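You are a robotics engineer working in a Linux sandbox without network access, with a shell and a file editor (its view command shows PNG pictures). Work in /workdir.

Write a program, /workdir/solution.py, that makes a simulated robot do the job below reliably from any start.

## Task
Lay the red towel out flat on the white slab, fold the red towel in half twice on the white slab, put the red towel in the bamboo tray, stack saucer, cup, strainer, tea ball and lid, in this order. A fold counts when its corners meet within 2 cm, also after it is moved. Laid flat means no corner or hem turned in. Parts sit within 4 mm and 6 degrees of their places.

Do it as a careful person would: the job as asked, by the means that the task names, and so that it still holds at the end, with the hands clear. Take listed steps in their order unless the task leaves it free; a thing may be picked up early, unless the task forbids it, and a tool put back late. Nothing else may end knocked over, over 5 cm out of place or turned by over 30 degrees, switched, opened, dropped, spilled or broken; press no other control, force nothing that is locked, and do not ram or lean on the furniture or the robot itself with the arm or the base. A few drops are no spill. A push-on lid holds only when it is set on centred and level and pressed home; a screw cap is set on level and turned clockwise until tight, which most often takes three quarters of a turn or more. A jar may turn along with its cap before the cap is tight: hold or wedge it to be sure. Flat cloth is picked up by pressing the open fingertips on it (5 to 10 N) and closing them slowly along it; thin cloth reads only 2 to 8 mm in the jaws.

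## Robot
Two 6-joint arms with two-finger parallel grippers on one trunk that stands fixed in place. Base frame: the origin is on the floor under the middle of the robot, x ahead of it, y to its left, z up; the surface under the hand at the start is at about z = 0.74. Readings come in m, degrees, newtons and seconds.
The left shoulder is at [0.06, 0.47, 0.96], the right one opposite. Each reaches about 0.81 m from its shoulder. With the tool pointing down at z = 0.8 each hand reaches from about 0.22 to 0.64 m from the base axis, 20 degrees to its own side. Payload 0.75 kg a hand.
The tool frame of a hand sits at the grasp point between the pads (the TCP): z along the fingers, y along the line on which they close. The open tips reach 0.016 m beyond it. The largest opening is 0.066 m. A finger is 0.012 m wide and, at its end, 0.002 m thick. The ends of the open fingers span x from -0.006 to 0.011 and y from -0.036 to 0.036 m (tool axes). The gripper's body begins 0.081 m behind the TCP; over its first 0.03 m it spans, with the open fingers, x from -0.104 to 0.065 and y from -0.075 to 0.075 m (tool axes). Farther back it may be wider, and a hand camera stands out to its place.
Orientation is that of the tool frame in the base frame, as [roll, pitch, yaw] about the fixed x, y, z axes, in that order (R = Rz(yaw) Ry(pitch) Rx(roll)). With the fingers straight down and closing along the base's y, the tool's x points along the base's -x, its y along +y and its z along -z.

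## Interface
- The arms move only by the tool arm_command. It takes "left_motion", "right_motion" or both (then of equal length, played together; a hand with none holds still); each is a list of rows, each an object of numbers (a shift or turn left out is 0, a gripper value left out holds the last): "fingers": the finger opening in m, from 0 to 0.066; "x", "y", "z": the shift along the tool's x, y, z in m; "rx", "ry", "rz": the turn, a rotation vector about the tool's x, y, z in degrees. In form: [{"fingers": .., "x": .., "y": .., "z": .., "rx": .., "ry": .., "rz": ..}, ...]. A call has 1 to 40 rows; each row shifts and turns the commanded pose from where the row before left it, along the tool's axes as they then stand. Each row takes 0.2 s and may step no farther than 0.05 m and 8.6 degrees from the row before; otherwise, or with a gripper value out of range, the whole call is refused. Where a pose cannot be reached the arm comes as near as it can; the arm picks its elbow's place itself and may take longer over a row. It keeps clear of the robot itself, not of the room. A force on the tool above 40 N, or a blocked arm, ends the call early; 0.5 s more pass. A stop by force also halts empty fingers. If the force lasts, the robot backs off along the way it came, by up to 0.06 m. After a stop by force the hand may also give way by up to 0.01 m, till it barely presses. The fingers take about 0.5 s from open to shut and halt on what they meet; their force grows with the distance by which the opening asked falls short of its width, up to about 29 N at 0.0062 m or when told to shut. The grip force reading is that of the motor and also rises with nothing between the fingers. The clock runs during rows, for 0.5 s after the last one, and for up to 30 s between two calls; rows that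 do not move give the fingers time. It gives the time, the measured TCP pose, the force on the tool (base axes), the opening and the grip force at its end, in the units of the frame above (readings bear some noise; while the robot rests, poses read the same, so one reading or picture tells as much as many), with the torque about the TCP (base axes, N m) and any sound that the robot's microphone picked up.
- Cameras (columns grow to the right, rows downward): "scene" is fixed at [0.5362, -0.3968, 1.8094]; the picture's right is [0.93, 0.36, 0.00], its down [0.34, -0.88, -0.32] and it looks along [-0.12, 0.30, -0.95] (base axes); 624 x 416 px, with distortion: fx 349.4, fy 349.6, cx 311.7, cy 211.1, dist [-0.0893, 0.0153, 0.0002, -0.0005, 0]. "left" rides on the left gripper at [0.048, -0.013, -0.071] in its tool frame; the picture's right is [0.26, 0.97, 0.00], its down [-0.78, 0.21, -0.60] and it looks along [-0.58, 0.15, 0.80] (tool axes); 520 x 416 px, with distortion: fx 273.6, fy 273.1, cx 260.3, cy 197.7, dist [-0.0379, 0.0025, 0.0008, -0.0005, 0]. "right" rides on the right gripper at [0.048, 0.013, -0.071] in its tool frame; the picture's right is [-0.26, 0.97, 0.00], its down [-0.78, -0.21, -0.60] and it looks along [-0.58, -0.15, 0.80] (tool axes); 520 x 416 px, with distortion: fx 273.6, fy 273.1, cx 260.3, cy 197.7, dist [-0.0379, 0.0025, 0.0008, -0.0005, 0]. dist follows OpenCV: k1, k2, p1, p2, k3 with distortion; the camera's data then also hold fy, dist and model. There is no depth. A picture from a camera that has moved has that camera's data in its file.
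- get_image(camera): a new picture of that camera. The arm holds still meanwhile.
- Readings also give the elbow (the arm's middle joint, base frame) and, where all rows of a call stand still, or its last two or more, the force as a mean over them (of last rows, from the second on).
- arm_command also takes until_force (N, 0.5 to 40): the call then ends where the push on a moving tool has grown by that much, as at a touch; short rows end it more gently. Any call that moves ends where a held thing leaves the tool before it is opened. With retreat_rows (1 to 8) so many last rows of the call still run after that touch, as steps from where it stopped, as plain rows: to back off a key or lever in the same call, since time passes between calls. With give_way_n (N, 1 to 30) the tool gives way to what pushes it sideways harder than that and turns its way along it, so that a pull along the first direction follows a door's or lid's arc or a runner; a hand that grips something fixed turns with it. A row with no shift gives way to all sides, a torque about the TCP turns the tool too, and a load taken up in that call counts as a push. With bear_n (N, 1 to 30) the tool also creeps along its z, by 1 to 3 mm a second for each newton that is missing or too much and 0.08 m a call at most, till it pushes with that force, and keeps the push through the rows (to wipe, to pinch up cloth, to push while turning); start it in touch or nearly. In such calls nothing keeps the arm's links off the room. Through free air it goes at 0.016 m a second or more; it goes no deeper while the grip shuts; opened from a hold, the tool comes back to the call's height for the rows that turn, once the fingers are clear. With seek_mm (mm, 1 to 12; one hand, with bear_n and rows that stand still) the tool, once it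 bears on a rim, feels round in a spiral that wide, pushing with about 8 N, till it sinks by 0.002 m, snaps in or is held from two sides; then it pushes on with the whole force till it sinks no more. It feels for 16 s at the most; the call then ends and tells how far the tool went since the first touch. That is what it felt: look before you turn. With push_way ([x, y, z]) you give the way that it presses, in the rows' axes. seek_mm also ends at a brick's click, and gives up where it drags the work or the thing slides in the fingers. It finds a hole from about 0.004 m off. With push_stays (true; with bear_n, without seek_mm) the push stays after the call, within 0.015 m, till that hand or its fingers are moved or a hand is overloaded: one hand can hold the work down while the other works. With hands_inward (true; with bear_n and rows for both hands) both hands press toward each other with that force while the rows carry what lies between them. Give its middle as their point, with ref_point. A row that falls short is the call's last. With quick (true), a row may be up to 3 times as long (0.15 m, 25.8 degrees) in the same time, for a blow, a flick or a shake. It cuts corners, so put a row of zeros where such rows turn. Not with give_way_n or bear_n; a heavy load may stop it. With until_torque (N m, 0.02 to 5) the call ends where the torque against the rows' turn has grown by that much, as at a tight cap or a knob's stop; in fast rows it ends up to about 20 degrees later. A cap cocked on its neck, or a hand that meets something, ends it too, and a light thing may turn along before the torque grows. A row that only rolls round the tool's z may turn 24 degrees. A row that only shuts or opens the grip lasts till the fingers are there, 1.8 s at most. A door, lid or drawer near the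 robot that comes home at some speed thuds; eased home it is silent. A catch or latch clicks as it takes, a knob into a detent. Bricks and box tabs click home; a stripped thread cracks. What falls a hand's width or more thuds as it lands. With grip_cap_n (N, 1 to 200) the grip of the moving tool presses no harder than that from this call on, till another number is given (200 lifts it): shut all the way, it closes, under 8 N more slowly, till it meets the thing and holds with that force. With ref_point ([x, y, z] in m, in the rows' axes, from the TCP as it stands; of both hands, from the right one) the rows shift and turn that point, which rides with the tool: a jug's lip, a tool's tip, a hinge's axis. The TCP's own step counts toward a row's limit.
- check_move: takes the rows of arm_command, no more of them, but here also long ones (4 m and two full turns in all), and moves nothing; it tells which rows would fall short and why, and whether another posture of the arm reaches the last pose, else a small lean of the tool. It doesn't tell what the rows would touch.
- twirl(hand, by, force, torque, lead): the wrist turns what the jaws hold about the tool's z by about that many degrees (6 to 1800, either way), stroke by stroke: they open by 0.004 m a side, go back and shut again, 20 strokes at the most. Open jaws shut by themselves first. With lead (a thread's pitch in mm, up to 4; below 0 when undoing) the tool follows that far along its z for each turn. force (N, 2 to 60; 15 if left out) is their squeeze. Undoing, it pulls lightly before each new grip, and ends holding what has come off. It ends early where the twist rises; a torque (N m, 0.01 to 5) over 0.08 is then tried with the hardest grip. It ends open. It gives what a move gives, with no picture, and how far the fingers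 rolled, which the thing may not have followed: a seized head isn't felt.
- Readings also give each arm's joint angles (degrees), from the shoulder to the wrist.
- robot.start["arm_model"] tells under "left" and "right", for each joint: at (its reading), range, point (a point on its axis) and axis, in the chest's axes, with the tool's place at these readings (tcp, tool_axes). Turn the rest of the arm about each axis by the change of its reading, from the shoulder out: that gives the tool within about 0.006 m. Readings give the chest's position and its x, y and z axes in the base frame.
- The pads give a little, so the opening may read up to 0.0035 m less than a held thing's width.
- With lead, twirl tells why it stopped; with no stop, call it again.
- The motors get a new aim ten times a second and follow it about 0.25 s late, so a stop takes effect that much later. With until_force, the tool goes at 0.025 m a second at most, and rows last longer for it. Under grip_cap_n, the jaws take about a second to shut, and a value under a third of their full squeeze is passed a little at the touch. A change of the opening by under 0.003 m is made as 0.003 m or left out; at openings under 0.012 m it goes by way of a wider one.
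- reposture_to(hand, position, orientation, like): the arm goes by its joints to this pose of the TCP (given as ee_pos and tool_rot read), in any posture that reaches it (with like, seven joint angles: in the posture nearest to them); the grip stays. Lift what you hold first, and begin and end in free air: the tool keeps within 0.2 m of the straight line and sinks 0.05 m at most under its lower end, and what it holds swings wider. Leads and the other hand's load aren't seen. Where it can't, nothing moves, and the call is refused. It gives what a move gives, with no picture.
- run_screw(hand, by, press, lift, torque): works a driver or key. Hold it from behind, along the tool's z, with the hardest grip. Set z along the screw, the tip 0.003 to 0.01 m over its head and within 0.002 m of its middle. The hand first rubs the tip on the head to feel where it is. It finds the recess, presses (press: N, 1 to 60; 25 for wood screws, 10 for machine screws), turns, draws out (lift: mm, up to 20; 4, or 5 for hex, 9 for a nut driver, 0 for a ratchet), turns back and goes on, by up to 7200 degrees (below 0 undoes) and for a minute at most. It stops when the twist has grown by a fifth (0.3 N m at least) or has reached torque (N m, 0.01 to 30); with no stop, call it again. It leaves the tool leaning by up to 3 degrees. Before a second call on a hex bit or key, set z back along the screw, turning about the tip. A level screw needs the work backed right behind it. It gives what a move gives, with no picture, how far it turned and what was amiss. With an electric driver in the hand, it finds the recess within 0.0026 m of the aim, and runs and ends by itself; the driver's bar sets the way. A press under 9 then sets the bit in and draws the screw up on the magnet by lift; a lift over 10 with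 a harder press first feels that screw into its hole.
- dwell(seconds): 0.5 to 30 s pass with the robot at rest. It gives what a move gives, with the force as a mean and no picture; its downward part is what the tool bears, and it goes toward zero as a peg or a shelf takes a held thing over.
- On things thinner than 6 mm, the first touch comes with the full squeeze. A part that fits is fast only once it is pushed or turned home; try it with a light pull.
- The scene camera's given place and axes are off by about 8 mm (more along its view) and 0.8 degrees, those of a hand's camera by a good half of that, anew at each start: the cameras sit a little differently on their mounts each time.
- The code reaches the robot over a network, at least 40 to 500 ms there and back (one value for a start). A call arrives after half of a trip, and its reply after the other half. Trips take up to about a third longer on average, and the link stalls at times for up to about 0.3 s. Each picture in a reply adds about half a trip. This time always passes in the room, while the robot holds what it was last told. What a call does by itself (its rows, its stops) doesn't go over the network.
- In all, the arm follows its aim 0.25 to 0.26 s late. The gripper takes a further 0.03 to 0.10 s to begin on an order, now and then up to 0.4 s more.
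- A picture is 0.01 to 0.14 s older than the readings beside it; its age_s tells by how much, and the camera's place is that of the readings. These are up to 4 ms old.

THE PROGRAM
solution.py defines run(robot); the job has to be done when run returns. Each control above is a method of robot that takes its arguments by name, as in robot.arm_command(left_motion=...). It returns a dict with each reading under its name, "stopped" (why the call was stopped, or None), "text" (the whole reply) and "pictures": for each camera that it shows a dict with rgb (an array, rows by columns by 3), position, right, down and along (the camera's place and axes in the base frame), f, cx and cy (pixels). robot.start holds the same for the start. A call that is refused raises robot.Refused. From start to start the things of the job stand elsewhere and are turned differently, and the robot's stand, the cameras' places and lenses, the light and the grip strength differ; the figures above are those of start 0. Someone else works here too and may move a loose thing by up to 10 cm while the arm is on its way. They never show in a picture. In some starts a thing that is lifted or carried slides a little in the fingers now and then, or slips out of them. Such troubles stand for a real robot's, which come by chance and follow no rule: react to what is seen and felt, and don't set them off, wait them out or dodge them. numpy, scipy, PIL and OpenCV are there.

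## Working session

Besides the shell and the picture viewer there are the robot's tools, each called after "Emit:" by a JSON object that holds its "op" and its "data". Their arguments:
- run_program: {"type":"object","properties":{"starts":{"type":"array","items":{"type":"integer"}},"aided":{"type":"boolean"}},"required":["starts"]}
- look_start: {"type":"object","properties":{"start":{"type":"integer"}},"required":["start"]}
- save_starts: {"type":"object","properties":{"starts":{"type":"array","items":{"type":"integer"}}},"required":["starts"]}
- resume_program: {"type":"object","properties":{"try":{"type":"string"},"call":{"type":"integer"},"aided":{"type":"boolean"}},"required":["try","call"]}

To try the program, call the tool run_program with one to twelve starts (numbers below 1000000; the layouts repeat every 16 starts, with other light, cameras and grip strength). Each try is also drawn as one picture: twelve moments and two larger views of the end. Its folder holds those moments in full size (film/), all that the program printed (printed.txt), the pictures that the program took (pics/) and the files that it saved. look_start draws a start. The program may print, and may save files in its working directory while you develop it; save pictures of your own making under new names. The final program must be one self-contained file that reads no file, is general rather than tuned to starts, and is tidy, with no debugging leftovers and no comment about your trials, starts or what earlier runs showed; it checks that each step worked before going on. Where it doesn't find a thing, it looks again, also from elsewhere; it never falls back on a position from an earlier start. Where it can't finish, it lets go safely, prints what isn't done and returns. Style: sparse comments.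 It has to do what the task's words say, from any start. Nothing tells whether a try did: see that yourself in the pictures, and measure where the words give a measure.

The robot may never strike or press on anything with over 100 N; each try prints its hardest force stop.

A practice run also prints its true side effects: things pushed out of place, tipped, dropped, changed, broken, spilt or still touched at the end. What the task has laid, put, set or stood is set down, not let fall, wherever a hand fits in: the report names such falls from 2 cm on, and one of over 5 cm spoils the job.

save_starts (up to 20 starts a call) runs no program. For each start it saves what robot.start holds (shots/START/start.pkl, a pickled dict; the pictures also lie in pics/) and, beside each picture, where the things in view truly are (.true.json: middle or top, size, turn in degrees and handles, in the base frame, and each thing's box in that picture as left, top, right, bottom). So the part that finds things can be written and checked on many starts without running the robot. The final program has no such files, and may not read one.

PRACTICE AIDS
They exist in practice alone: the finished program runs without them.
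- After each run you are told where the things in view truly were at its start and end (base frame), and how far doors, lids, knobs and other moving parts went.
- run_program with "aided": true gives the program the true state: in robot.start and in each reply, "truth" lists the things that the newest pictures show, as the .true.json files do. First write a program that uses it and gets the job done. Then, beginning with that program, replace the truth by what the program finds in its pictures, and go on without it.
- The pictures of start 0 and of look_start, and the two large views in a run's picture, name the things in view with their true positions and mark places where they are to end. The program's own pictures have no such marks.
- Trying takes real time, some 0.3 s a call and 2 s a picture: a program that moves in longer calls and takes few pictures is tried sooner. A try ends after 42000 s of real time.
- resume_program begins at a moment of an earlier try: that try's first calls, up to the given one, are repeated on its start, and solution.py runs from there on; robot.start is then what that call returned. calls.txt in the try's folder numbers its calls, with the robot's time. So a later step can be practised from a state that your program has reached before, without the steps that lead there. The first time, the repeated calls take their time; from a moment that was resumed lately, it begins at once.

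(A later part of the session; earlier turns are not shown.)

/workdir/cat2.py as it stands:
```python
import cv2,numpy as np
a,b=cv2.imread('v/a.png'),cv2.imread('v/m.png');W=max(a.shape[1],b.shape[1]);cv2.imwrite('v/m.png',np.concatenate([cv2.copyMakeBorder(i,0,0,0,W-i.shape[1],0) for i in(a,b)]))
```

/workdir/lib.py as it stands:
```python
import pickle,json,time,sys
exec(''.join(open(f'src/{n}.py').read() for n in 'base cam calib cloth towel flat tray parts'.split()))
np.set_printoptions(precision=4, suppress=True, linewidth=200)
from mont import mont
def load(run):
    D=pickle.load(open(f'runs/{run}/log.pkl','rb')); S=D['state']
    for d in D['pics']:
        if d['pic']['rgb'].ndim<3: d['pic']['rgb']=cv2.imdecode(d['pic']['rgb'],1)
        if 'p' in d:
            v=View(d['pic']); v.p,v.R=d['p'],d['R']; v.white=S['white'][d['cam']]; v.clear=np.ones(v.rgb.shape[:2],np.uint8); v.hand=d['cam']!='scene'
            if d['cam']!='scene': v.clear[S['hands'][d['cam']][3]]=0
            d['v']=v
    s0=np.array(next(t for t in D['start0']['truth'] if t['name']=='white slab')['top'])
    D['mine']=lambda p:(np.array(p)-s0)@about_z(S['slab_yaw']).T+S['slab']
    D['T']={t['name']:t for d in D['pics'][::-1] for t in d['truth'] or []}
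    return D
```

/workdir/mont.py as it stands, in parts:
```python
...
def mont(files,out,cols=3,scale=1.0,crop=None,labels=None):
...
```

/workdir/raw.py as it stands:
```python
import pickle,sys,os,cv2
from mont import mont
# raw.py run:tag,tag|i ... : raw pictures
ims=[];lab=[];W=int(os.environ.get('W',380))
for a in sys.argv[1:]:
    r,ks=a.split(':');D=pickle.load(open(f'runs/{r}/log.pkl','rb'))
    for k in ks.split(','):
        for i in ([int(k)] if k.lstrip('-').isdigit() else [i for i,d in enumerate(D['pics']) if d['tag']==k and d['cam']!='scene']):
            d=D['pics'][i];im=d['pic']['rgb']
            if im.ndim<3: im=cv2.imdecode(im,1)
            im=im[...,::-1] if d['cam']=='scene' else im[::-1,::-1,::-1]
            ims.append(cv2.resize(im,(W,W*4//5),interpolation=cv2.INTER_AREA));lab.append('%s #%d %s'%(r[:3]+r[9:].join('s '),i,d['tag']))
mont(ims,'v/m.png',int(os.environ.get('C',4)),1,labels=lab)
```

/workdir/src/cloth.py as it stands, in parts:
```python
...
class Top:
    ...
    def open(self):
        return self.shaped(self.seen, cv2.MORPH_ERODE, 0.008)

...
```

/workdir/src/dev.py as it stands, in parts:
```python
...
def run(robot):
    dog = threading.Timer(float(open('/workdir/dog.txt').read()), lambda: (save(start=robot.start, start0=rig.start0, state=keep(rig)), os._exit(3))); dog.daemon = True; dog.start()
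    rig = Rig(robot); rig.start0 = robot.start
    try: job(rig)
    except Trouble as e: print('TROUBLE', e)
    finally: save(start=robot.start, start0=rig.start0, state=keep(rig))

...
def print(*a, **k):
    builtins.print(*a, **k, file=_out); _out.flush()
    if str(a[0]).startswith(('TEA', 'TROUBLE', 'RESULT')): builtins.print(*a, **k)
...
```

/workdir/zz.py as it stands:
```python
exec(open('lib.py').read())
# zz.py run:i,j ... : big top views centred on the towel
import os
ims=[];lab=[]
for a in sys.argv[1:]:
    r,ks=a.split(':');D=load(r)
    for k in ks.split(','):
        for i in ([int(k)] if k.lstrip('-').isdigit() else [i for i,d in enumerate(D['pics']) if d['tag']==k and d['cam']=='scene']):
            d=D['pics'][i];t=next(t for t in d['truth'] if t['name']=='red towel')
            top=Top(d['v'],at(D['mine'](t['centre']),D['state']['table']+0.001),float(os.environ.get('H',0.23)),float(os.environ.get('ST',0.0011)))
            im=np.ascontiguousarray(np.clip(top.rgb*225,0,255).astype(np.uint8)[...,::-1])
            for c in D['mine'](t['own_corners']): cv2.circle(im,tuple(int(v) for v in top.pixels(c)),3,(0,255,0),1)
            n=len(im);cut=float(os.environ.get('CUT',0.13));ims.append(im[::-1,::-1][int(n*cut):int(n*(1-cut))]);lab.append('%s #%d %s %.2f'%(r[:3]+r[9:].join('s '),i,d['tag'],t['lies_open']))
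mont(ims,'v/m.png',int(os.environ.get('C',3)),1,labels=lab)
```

View /workdir/v/m.png

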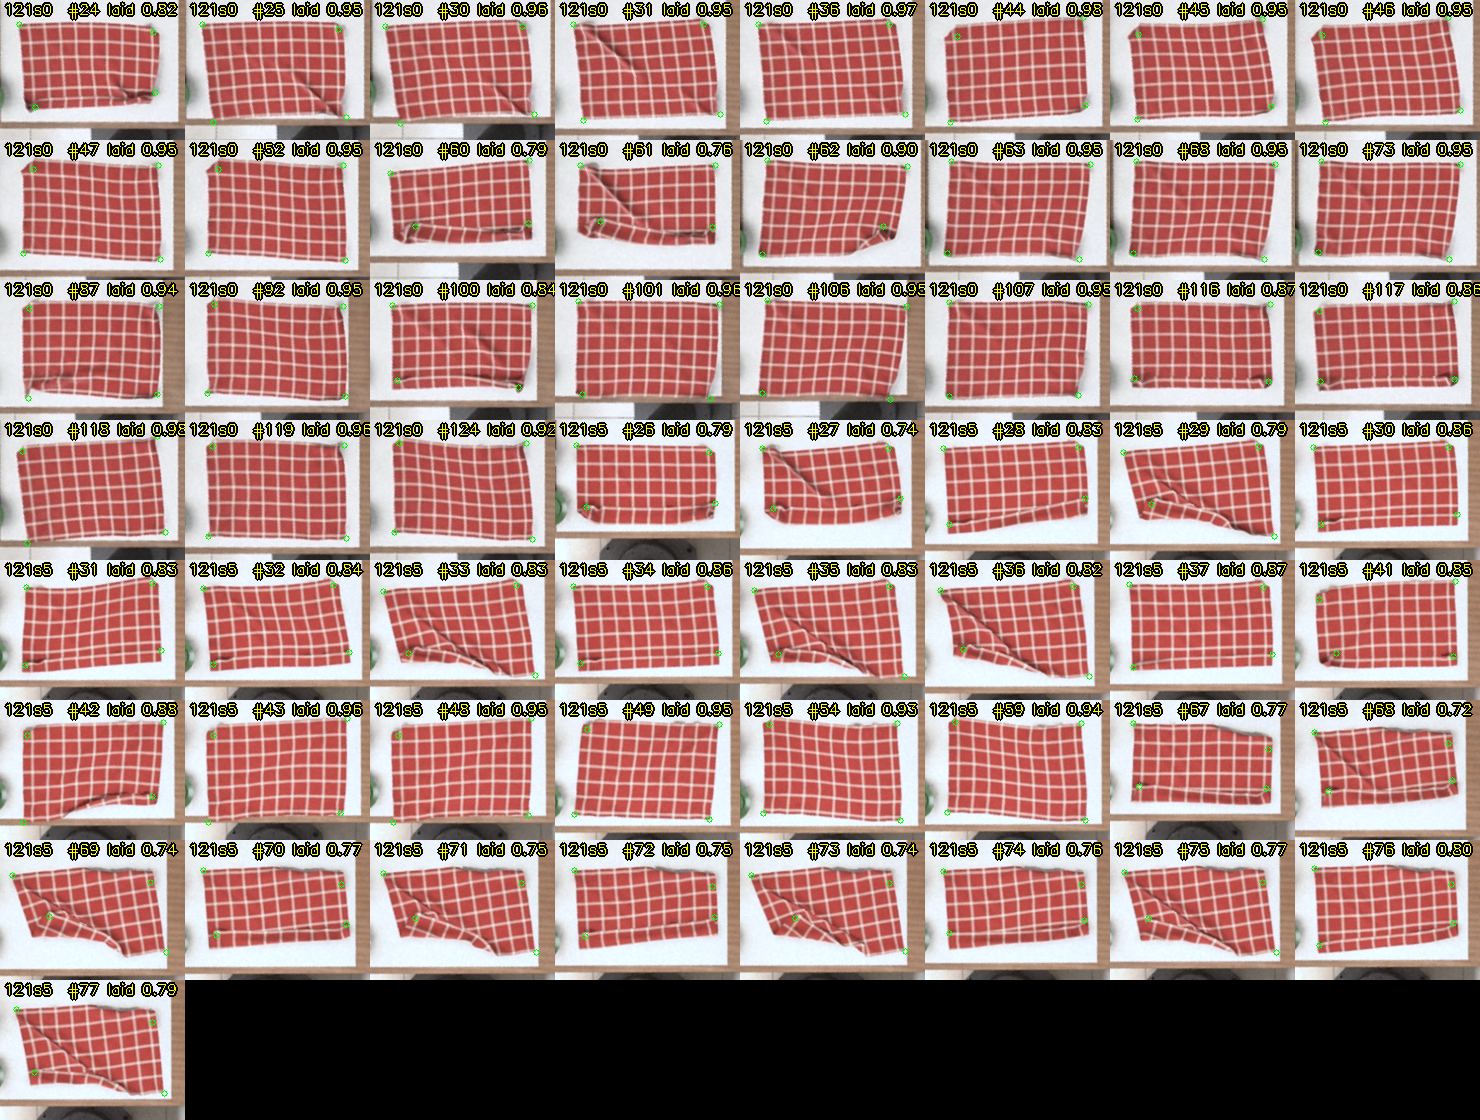

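```bash
cd /workdir && W=600 C=2 python3 raw.py 121_start0:24 121_start6:52 121_start11:-1 121_start12:-2
```

```text
(no output)
```

View /workdir/v/m.png

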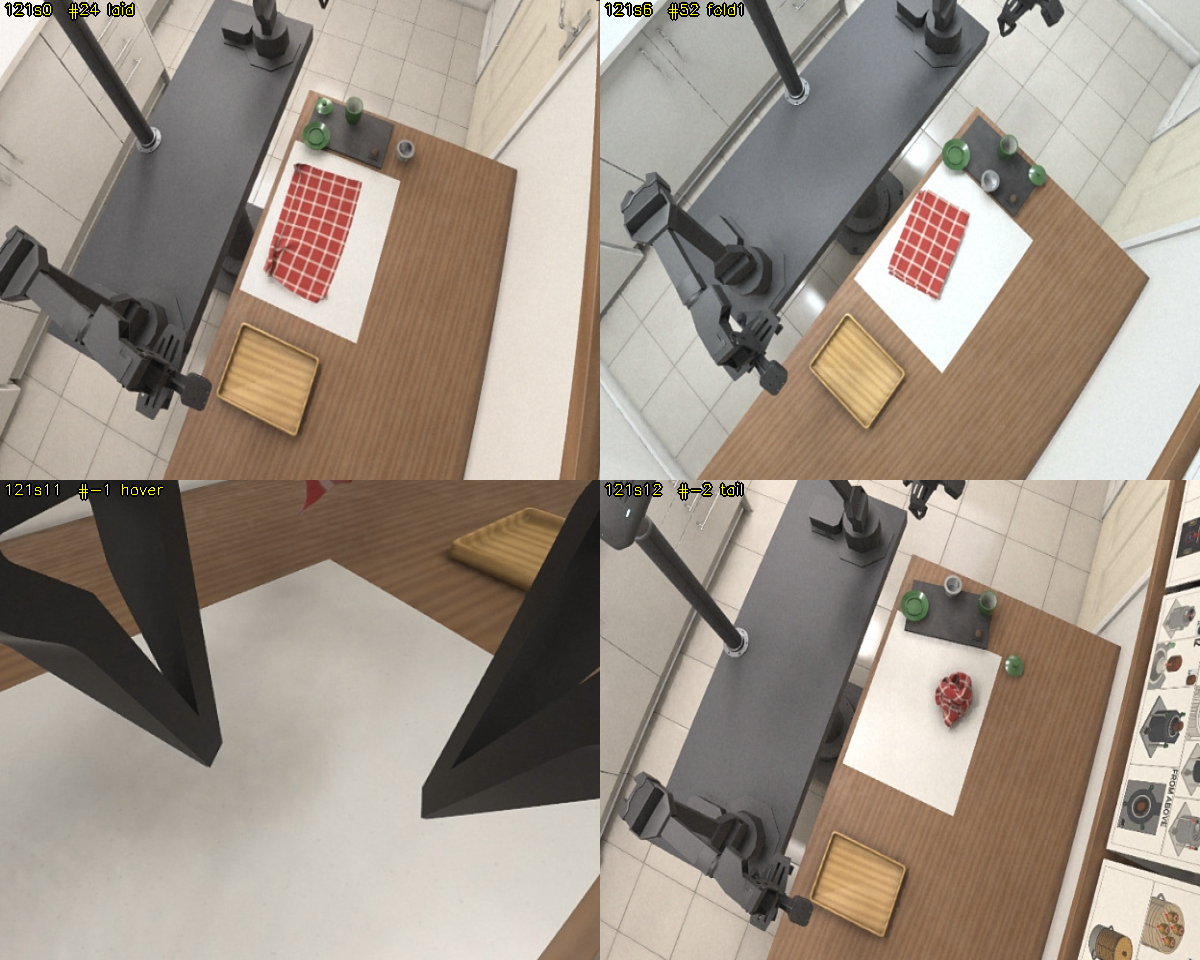

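```bash
cd /workdir && cat src/cam.py | sed -n 1,75p; grep -n "def park" -A22 src/*.py | head -40; W=215 C=7 python3 raw.py 121_start2:over 121_start3:over 121_start8:over 121_start10:over; cp v/m.png v/b.png; H=.22 ST=.002 C=7 CUT=0.0 python3 zz.py 121_start4:land 121_start2:land 121_start3:land 121_start8:land 121_start10:land; cp v/m.png v/a.png; W=250 C=6 python3 raw.py 121_start2:over 121_start3:over 121_start8:over 121_start10:over; python3 cat2.py
```

```text
# ---------------------------------------------------------------- cameras

class View:
    """A picture with the place and axes that its camera really had."""

    def __init__(self, picture, hand=None):
        self.rgb, self.hand = picture['rgb'], hand
        self.K = np.array([[picture['f'], 0, picture['cx']], [0, picture.get('fy', picture['f']), picture['cy']], [0, 0, 1.0]])
        self.lens = np.array(picture.get('dist', np.zeros(5)), float)
        u, _, v = np.linalg.svd(np.array([picture['right'], picture['down'], picture['along']], float).T)
        self.p, self.R = np.array(picture['position'], float), u @ v
        self.f = self.K[0, 0]

    def pixels(self, points):
        c = (np.asarray(points, float) - self.p) @ self.R
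        depth = np.where(c[..., 2] > 1e-3, c[..., 2], np.nan)
        x, y = c[..., 0] / depth, c[..., 1] / depth
        k1, k2, p1, p2, k3 = self.lens
        r = x * x + y * y
        r = np.where(r < 2.5, r, np.nan)
        s = 1 + r * (k1 + r * (k2 + r * k3))
        u, v = x * s + 2 * p1 * x * y + p2 * (r + 2 * x * x), y * s + p1 * (r + 2 * y * y) + 2 * p2 * x * y
        return np.nan_to_num(np.stack([u * self.K[0, 0] + self.K[0, 2], v * self.K[1, 1] + self.K[1, 2]], -1), nan=-1e4)

    def sights(self, pixels):
        """Lines of sight in the camera's own axes."""
        pixels = np.asarray(pixels, float).reshape(-1, 1, 2)
        if not len(pixels):
            return np.zeros((0, 3))
        stop = (cv2.TERM_CRITERIA_COUNT, 20, 0)
        flat = cv2.undistortPointsIter(pixels, self.K, self.lens, None, None, stop).reshape(-1, 2)
        return np.c_[flat, np.ones(len(flat))]

    def on_plane(self, pixels, z):
        rays = self.sights(pixels) @ self.R.T
        return self.p + rays * ((z - self.p[2]) / np.minimum(rays[:, 2], -1e-3))[:, None]

    def within(self, pixels, margin=2):
        h, w = self.rgb.shape[:2]
        return np.all((pixels >= margin) & (pixels <= np.array([w, h]) - 1 - margin), -1)


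def sample(image, pixels):
    pixels = np.asarray(pixels, float)
    if image.ndim == 3:
        return np.stack([sample(image[..., k], pixels) for k in range(image.shape[2])], -1)
    return ndimage.map_coordinates(image, [pixels[..., 1], pixels[..., 0]], order=1, mode='nearest')


def edge_points(image, least):
    """Sub-pixel edge points of a smooth one-channel image, with normals toward the brighter side."""
    gx, gy = cv2.Sobel(image, cv2.CV_32F, 1, 0) / 8, cv2.Sobel(image, cv2.CV_32F, 0, 1) / 8
    size = np.hypot(gx, gy)
    ys, xs = np.nonzero(size[4:-4, 4:-4] > least)
    ys, xs = ys + 4, xs + 4
    points, mid = np.c_[xs, ys].astype(float), size[ys, xs]
    normals = np.c_[gx[ys, xs], gy[ys, xs]] / mid[:, None]
    back, front = sample(size, points - normals), sample(size, points + normals)
    crest = (mid >= back) & (mid > front)
    shift = 0.5 * (back - front) / np.minimum(back - 2 * mid + front, -1e-6)
    return (points + shift[:, None] * normals)[crest], normals[crest]


def bamboo(rgb):
    r, g, b = np.moveaxis(rgb, -1, 0)
    return (g - b > 1.02 * (r - g)) & (g - b > 0.15 * g) & (r > 0.98 * g) & (r > 0.3)


def slab_edges(view):
    """Points where white borders on wood, and the normals toward the white."""
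    rgb = cv2.GaussianBlur(view.rgb.astype(np.float32), (0, 0), 1.0) + 1
    points, normals = edge_points(np.ascontiguousarray(rgb[..., 2]), 7)
    white, wood = sample(rgb, points + 3.5 * normals), sample(rgb, points - 3.5 * normals)
src/calib.py:107:def park(rig, hands=None):
src/calib.py-108-    goals = {h: ([0.27, 0.5 * h.side, 1.03], tool(0), OPEN) for h in hands or rig.hands}
src/calib.py-109-    if any(np.linalg.norm(h.tip - goal[0]) > 0.03 for h, goal in goals.items()):
src/calib.py-110-        rig.go(goals)
src/calib.py-111-
src/calib.py-112-
src/calib.py-113-def survey(rig):
src/calib.py-114-    park(rig)
src/calib.py-115-    scene, shots = rig.look(), []
src/calib.py-116-    for x, y, z, yaw, tilt in SURVEY:
src/calib.py-117-        rig.go({h: ([x, y * h.side, z], tool(yaw * h.side, tilt)) for h in rig.hands}, rest=1)
src/calib.py-118-        shots += [(rig.look(h), h.q) for h in rig.hands]
src/calib.py-119-    calibrate(rig, scene, shots)
src/calib.py-120-    return scene, shots
```

View /workdir/v/m.png

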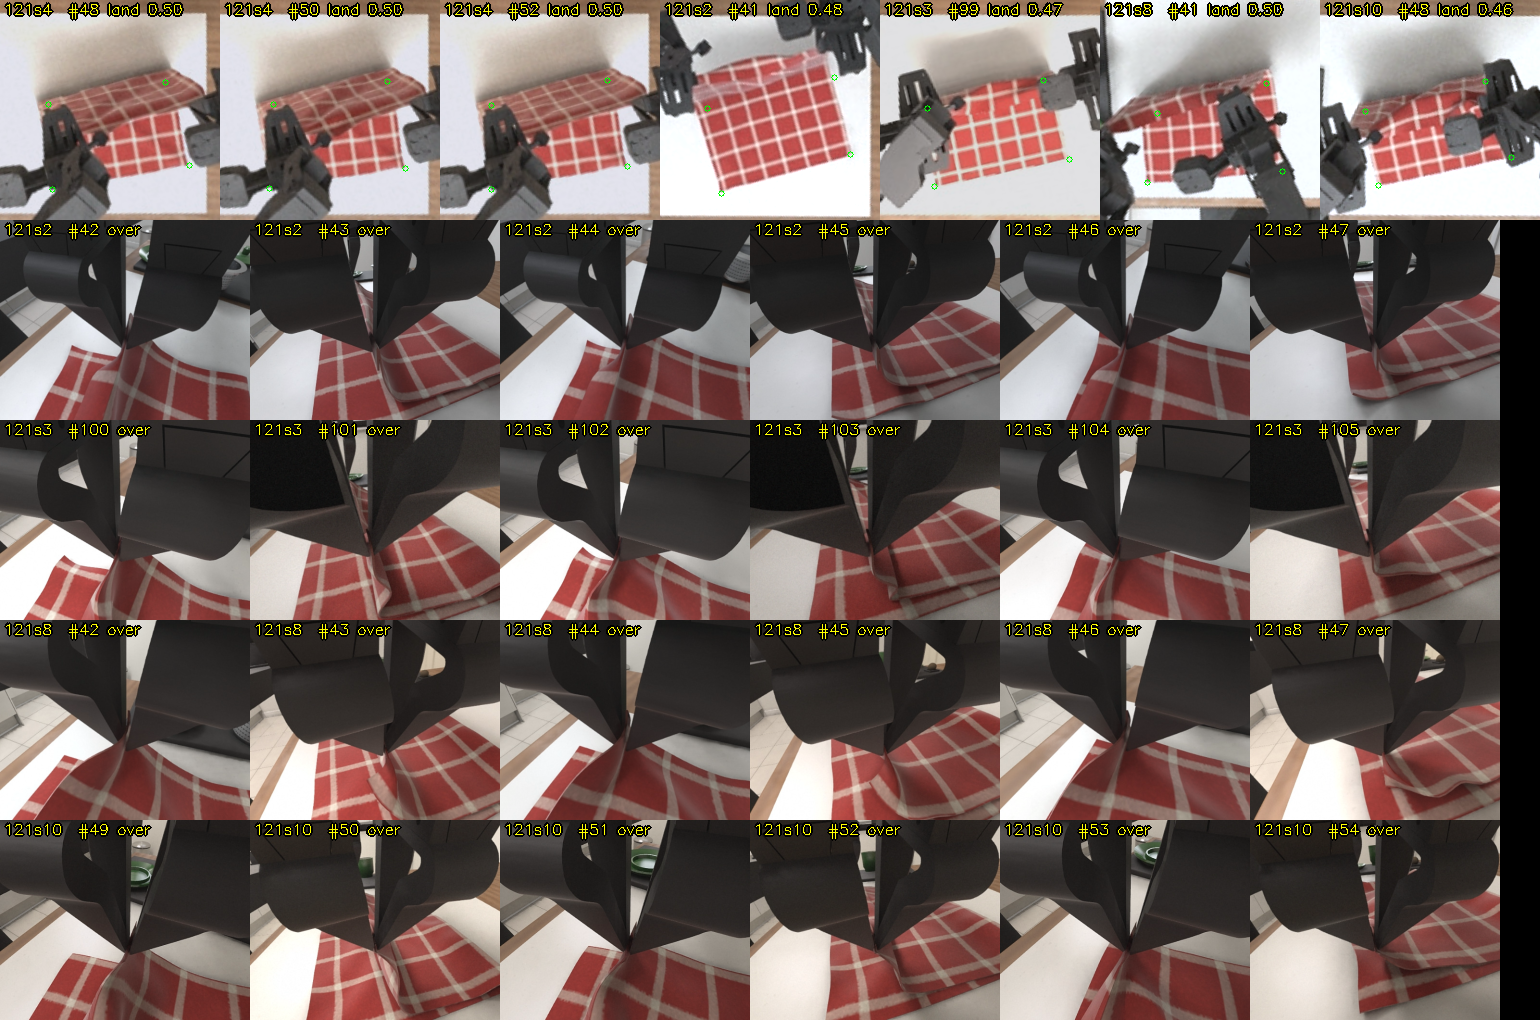

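```bash
cd /workdir && python3 - <<'E'
import pickle,subprocess,os
a=[]
for s in (1,2,3,4,6,7,8,10,11,12):
    D=pickle.load(open(f'runs/121_start{s}/log.pkl','rb'));P=D['pics']
    ks=[]
    for i,d in enumerate(P):
        if d['tag']=='slid':
            ks+=[max(j for j in range(i) if P[j]['tag']=='laid'),i]
    a.append(f'121_start{s}:'+','.join(map(str,ks)))
    print(s, D['state']['scene'][0].round(2), D['state']['slab'].round(3))
subprocess.run(['python3','zz.py']+a,env=dict(os.environ,H='.24',ST='.0025',C='8',CUT='0.12'))
E
```

```text
1 [ 0.61 -0.05  1.81] [ 0.442 -0.012  0.737]
2 [ 0.23 -0.16  1.88] [0.445 0.029 0.74 ]
3 [0.54 0.03 1.86] [ 0.45  -0.019  0.743]
4 [0.74 0.15 1.76] [0.447 0.029 0.739]
6 [ 0.48 -0.23  1.9 ] [ 0.5   -0.021  0.74 ]
7 [0.75 0.1  1.86] [0.447 0.031 0.741]
8 [ 0.68 -0.36  1.78] [ 0.507 -0.073  0.739]
10 [ 0.7  -0.08  1.8 ] [ 0.453 -0.022  0.742]
11 [ 0.71 -0.02  2.23] [0.498 0.03  0.74 ]
12 [ 0.51 -0.29  2.19] [0.453 0.083 0.74 ]
```

View /workdir/v/m.png

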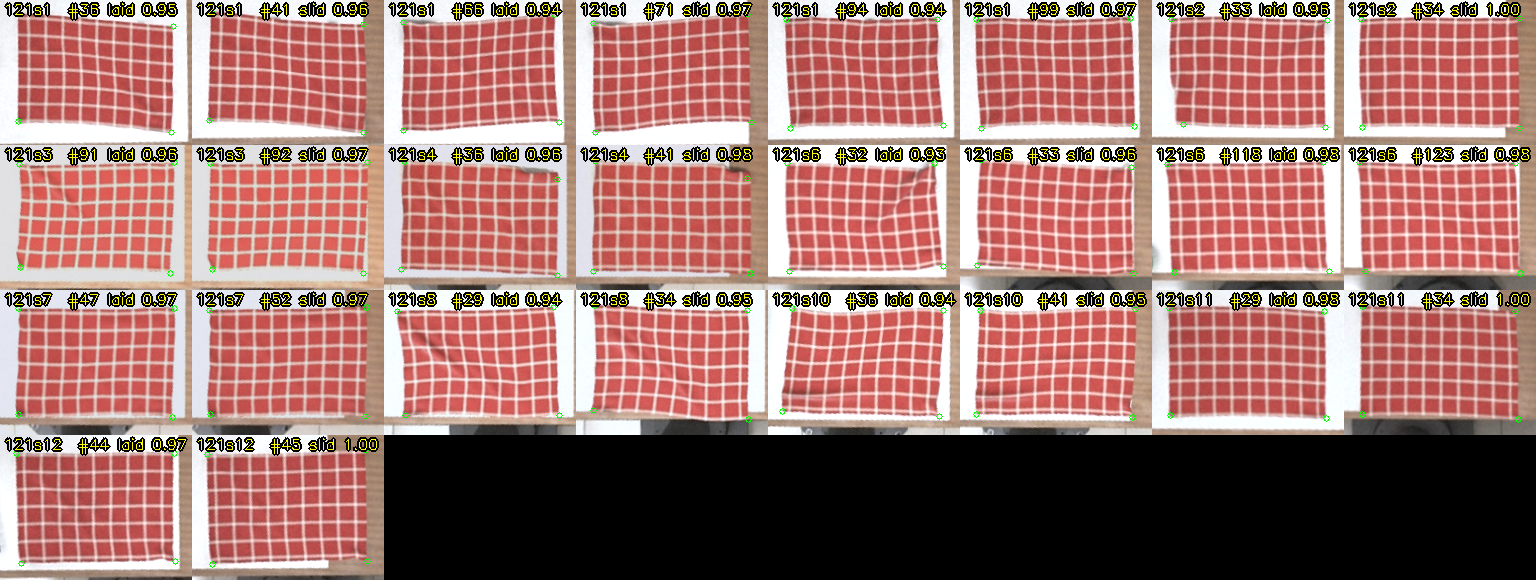

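```bash
cd /workdir && python3 - <<'E'
import pickle,subprocess,os,cv2
from mont import mont
ims=[];lab=[]
for s in (2,3,4,6,8,10,12,11):
    D=pickle.load(open(f'runs/121_start{s}/log.pkl','rb'));P=D['pics']
    for i,d in enumerate(P):
        if d['tag']=='slid':
            for j in [j for j in range(i,len(P)) if P[j]['tag']=='x'][:2]:
                im=cv2.imdecode(P[j]['pic']['rgb'],1)[::-1,::-1,::-1]
                ims.append(im[130:390,135:385].copy());lab.append(f's{s} {P[j]["cam"]}')
mont(ims,'v/m.png',6,1,labels=lab)
E
```

```text
(no output)
```

View /workdir/v/m.png

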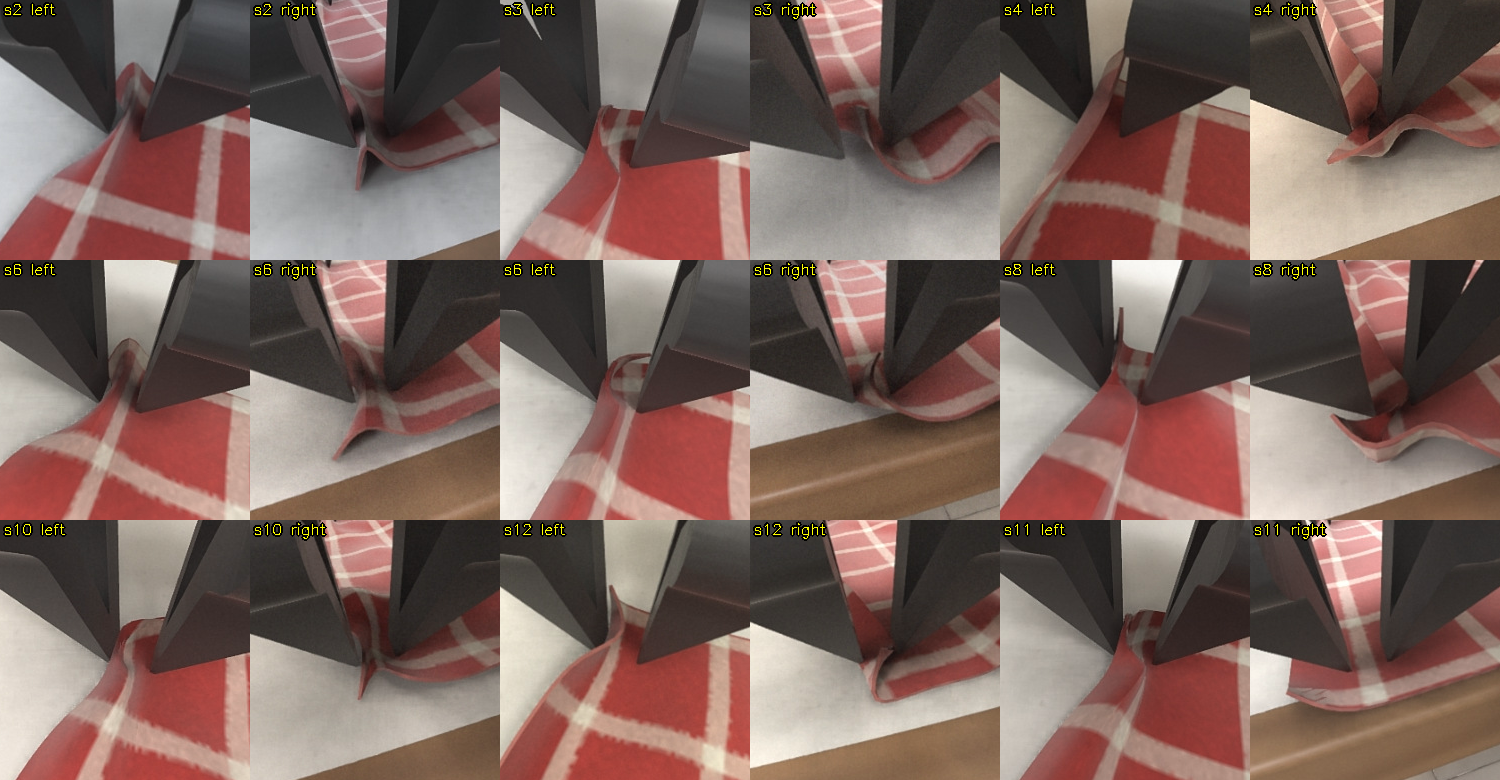

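```bash
cd /workdir && cat dry.py mk.sh; sed -n 75,118p src/cam.py; sed -n 1,106p src/calib.py
```

```text
import pickle,sys,traceback,types
exec(''.join(open(f'src/{n}.py').read() for n in 'base cam calib cloth towel flat tray fold'.split()))
import builtins
P=builtins.print
def print(*a,**k): pass
mine=lambda r,c:np.array([np.array([0.455,0.015,0.74])-0.097*direction(60)]*4)
pile=layers=close_look=from_corner=held_corners=tell=lambda *a,**k: ""
truth=lambda *a,**k: {"own_corners":0}; Rig.seen=None
start=pickle.load(open('shots/0/start.pkl','rb'))
W={}
def send(self,tracks,free=True,gain=1,**o):
    st=[f for f in traceback.extract_stack() if f.name not in('send','go','draw','<module>','lead','settle')]
    key='/'.join('%s:%d'%(f.name,f.lineno) for f in st[-2:]); w=W.setdefault(key,[1,99,1,1,0])
    for steps in zip(*tracks.values()):
        for h,(q,g) in zip(tracks,steps):
            h.q=h.aim=h.order=h.slack=q
            if g is not None: h.gap=max(g,0.002)
        B=[h.balls(*h.pose,h.gap) for h in self.hands]
        w[0]=min(w[0],space(*B)); w[1]=min([w[1]]+[np.degrees(min((h.q-LOW).min(),(HIGH-h.q).min())) for h in tracks])
        for c,r in B:
            w[2]=min(w[2],(np.hypot(np.maximum(c[:,0]-0.185,0),np.maximum(c[:,2]-0.833,0))-r).min()); w[3]=min(w[3],(c[:,2]-r)[np.r_[:14,22]].min()-0.74)
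        w[4]=max([w[4]]+[np.degrees(np.arccos(min(-h.pose[1][2,2],1))) for h in tracks])
    return True
Rig.send=send
Rig.fingers=lambda s,hs,o,**k:[setattr(h,'gap',o) for h in hs]
def fake(c,yaw,size):
    return types.SimpleNamespace(corners=np.array([at(c,0.74)+a*size[1]/2*direction(yaw)+b*size[0]/2*direction(yaw+90) for a,b in((1,1),(-1,1),(-1,-1),(1,-1))]),yaw=yaw,share=1,lack=np.zeros(4))
NOW={}
def see_corner(rig,h,guess,yaw,side,tag=''):
    NOW[h]=guess
    if tag and NOW["w"]<0.22: NOW[rig.left]=guess+NOW["w"]*direction(yaw)
    elif h is rig.right: NOW["w"]=dist(guess,NOW[rig.left])
    return guess,yaw,30
_slide=slide
def slide(rig,a,b,s): NOW['slid']=b; _slide(rig,a,b,s)
def stand_back(rig,tag=''): park(rig); return tag
def Sheet(tag,size=(LONG,SHORT),yaw=0):
    if tag=='spun': return fake(NOW['slid'][0],NOW['slid'][1]-90,size)
    if tag in('slid','laid'): return fake(*NOW['slid'],size)
    if tag=='stowed': return fake(find_tray(rig)[0],yaw,size)
    if tag=='fold2': return fake([0.38+0.3*(rig.slab[0]-0.448),NOW['slid'][0][1]],0,size)
    m,y,w=edge_between(NOW[rig.left],NOW[rig.right]); return fake(m-(-0.0975 if tag=='fold1' else -0.0675)*direction(y),yaw,size)
Rig.look=lambda *a:None
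def Top(v,c,*a): return types.SimpleNamespace(rim=np.array([c]*30))
exec('def inspect'+open('src/dev.py').read().split('def inspect')[1])
find_corners=lambda t:[]
fit_corner=lambda top,g,yaw,*a:(g,yaw,30)
find_tray=lambda rig:(np.array([nearest_x(rig) + 0.182, min(-0.45, rig.slab[1] - 0.43), rig.table]), 0.0)
for sx,sy,b,DY in ((0.448,-0.02,0.24,10),(0.448,0.03,0.145,0),(0.448,0.08,0.2,-8),(0.498,-0.07,0.23,10),(0.498,0.03,0.24,0)):
    rig=Rig(types.SimpleNamespace(start=start)); rig.slab=np.array([sx,sy,0.74]); rig.border=sy+b; park(rig); W.clear(); P('==',sx,sy,b)
    s=fake([near_hem(rig)+0.135,lane(rig)],0,(LONG,SHORT))
    try:
        for k in range(4*len(sys.argv[1:])): sweep(rig,s,k,0.002); park(rig); stroke(rig,rig.hands[k//2],types.SimpleNamespace(point=s.corners[k],ear=0.015,inward=direction(225+90*k))); park(rig)
        close_corners(rig,s); park(rig); square_up(rig,s,0,0); park(rig)
        for h in rig.hands: h.gap=0.002
        lay_out(rig); park(rig)
        stow(rig,second_fold(rig,first_fold(rig,s)))
    except (Trouble,Slip): P(traceback.format_exc()[-400:])
    for k,w in W.items():
        if w[0]<0.012 or w[1]<0.3 or w[2]<0.012 or w[3]<0.02 or w[4]>50: P('  %-42s apart %.0f joint %.1f stand %.0f low %.0f tilt %.0f'%(k,w[0]*1e3,w[1],w[2]*1e3,w[3]*1e3,w[4]))
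#!/bin/bash
cd /workdir; f=""; for n in "$@"; do f="$f src/$n.py"; done; cat $f > solution.py; python3 -m py_compile solution.py && date
    white, wood = sample(rgb, points + 3.5 * normals), sample(rgb, points - 3.5 * normals)
    r, g, b = (wood / white).T
    keep = (white[:, 2] > 100) & (white[:, 0] < 1.3 * white[:, 2]) & (wood[:, 0] > 55)
    keep &= (r > 1.3 * b) & (r < 2.6 * b) & (r > 1.15 * g) & (r < 1.7 * g) & (g > 1.1 * b)
    for way in (3.5, 6, 9, 13, 18):
        keep &= ~bamboo(sample(rgb, points - way * normals) / white)
    return points[keep], normals[keep]


def rectangle(centre, yaw, size, z):
    """Corners, counter-clockwise from the near right one."""
    signs = np.array([[-1, -1], [1, -1], [1, 1], [-1, 1]]) * np.asarray(size) / 2
    return at(centre, z) + np.c_[signs, np.zeros(4)] @ about_z(yaw).T


def find_slab(view, z):
    """Rough centre and yaw of the slab: its edge points vote for them."""
    points, normals = slab_edges(view)
    spots = view.on_plane(points, z)[:, :2]
    along = view.on_plane(points + normals[:, ::-1] * [1, -1], z)[:, :2] - spots
    inward = view.on_plane(points + normals, z)[:, :2] - spots
    across = along[:, ::-1] * [1, -1] / np.linalg.norm(along, axis=1)[:, None]
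    across *= np.sign(np.sum(across * inward, 1))[:, None]
    grid = np.stack(np.meshgrid(np.arange(0.2, 0.8, 0.008), np.arange(-0.4, 0.4, 0.008)), -1).reshape(-1, 2)
    best = (0, None, 0)
    for yaw in np.radians(np.arange(-20, 21, 2)):
        axes, votes = about_z(yaw)[:2, :2], np.zeros(len(grid))
        local, facing, centres = spots @ axes, across @ axes, grid @ axes
        for k in (0, 1):
            for sign in (-1, 1):
                own = local[facing[:, k] * -sign > 0.95][::2]
                near = np.abs(own[:, k] - centres[:, k, None] - sign * SLAB[k] / 2) < 0.008
                near &= np.abs(own[:, 1 - k] - centres[:, 1 - k, None]) < SLAB[1 - k] / 2
                votes += np.sqrt(near.sum(1))
        if votes.max() > best[0]:
            best = (votes.max(), grid[votes.argmax()], yaw)
    return best[1:] if best[0] > 10 else None


def off_line(p, R, sights, a, b):
    """Angle by which each sight misses the line from a to b, and the line's normal in the picture."""
    normal = R.T @ np.cross(b - p, a - p)
    normal /= np.hypot(normal[0], normal[1])
    return sights @ normal, normal[:2]


def robust_fit(misses, z, scale, rounds=2):
    """Gauss-Newton on misses(z) with outliers played down; z is in units of its prior spread."""
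    for _ in range(rounds):
        r = misses(z)
        J = np.array([(misses(z + 1e-3 * e) - r) / 1e-3 for e in np.eye(len(z))]).T
        w = 1 / (scale ** 2 + r ** 2)
        z = z - np.linalg.solve(J.T @ (J * w[:, None]) + np.eye(len(z)), J.T @ (w * r) + z)
    return z


def some(indices, most):
    return indices[np.linspace(0, len(indices) - 1, min(len(indices), most)).astype(int)]


def finger_lines():
    """Outline of the open fingers' ends in tool axes, as the hand camera sees it."""
    lines = [((14.0, 14.7, -14.0), (7.9, 1.9, 16.0)), ((8.35, 0, 15.8), (-2.2, 0, 15.9)), ((-2.2, 0, 15.9), (-11.9, 2.7, -14.0))]
    return [[(np.array(p) / 1000 + [0, OPEN / 2, 0]) * [1, side, 1] for p in line[::side]] for side in (-1, 1) for line in lines]


def calibrate(rig, scene, shots):
    """Fits joint offsets, camera mounts and the slab's place to the slab's edges and the fingers' outline."""
    found = find_slab(scene, rig.table)
    if found is None:
        raise Trouble('the white slab was not found')
    arm = np.r_[0.015, 0.008, 0.008, 0.035, 0.02, 0.05, [0.007] * 3, [0.006] * 3, 0.3, [0.003] * 3]
    prior = np.r_[0.03, 0.03, 0.03, 0.01, 0.0005, 0.0005, [0.01] * 3, [0.015] * 3, 0.3, arm, arm]
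    own = {rig.left: slice(13, 29), rig.right: slice(29, 45)}
    mounts, outlines = {}, {}
    for h in rig.hands:
        view, q = next((v, q) for v, q in shots if v.hand is h)
        _, _, tcp, R = h.links(q)
        mounts[h] = (R.T @ (view.p - tcp), R.T @ view.R)
        backdrop = np.max([v.rgb.max(2) for v, _ in shots if v.hand is h], 0).astype(np.float32)
        points, normals = edge_points(cv2.GaussianBlur(backdrop, (0, 0), 1.0), 15)
        outlines[h] = (view, view.sights(points), -normals)
    sources = [(v, q, (v, v.sights(e[0]), e[1])) for v, q in [(scene, None)] + shots for e in [slab_edges(v)]]

    def mount(x, h):
        return mounts[h][0] + x[own[h]][6:9], turned(x[own[h]][9:12]) @ mounts[h][1]

    def corners(x):
        return rectangle(found[0] + x[:2], found[1] + x[2], SLAB + x[4:6], rig.table + x[3])

    def cases(x):
        """Camera place and axes, the edge shift of its optics, the lines it sees and its edge points."""
        c = corners(x)
        sides = list(zip(c, np.roll(c, -1, 0)))
        for view, q, edges in sources:
            if q is None:
                yield view.p + x[6:9], turned(x[9:12]) @ view.R, x[12], sides, edges
            else:
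                y, (p, R) = x[own[view.hand]], mount(x, view.hand)
                _, _, tcp, Rt = view.hand.links(q + y[:6])
                yield tcp + y[13:] + Rt @ p, Rt @ R, y[12], sides, edges
        for h in rig.hands:
            yield *mount(x, h), 0.0, FINGER, outlines[h]

    z = np.zeros(len(prior))
    for gate, scale in ((45, 10), (25, 5), (12, 2), (5, 1), (2.5, 0.6), (1.5, 0.5)):
        picks = []
        for k, (p, R, _, lines, (view, sights, normals)) in enumerate(cases(z * prior)):
            picks.append([])
            for j, (a, b) in enumerate(lines):
                miss, normal = off_line(p, R, sights, a, b)
                rays = sights @ R.T
                across = np.cross(rays, np.cross(b - a, a - p))
                along = (across @ (p - a)) / (across @ (b - a) + 1e-12)
                fits = np.nonzero((np.abs(miss) * view.f < gate) & (normals @ normal > 0.95) & (along > 0.04) & (along < 0.96))[0]
                if len(fits) >= 8 and (k < len(sources) or gate < 20):
                    picks[-1].append((j, sights[some(fits, 20 if k < len(sources) else 8)]))

        def misses(z):
            return np.concatenate([off_line(p, R, sights, *lines[j])[0] * edges[0].f - shift
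                                   for (p, R, shift, lines, edges), pick in zip(cases(z * prior), picks) for j, sights in pick])

        z = robust_fit(misses, z, scale)
    x, left = z * prior, misses(z)
    for h in rig.hands:
        seen = sum(len(pick) for (v, _, _), pick in zip(sources, picks) if v.hand is h)
        if seen < 10 or np.median(np.abs(left)) > 0.5:
            raise Trouble('the cameras could not be matched to the slab')
    for h in rig.hands:
        h.offset, h.shift, h.mount = x[own[h]][:6], x[own[h]][13:], mount(x, h)
    for h in (None, *rig.hands):
        views = [v for v, _, _ in sources if v.hand is h]
        whites = [sample(v.rgb.astype(np.float32), points + 5 * normals) for v in views for points, normals in [slab_edges(v)]]
        rig.white[h] = np.median(np.concatenate(whites), 0)
    for h in rig.hands:
        dark = np.max([v.rgb.max(2) for v, _ in shots if v.hand is h], 0) < 0.5 * rig.white[h].max()
        parts = ndimage.label(dark)[0]
        h.fingers = ndimage.binary_dilation(ndimage.binary_fill_holes(np.isin(parts, parts[-1]) & dark), iterations=4)
    rig.scene = (scene.p + x[6:9], turned(x[9:12]) @ scene.R)
    scene.p, scene.R = rig.scene
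    rig.slab, rig.slab_yaw = corners(x).mean(0), found[1] + x[2]
    rig.table = rig.slab[2]
    rig.report = (x, left, [len(p) for p in picks])


FINGER = finger_lines()
SURVEY = [(0.26, 0.22, 1.08, -20, 0), (0.52, 0.24, 1.02, -125, 0), (0.33, 0.17, 0.93, -45, 0),
          (0.36, 0.30, 1.03, -50, -18), (0.42, 0.15, 1.0, -80, 25), (0.27, 0.20, 1.0, 15, 0)]
```

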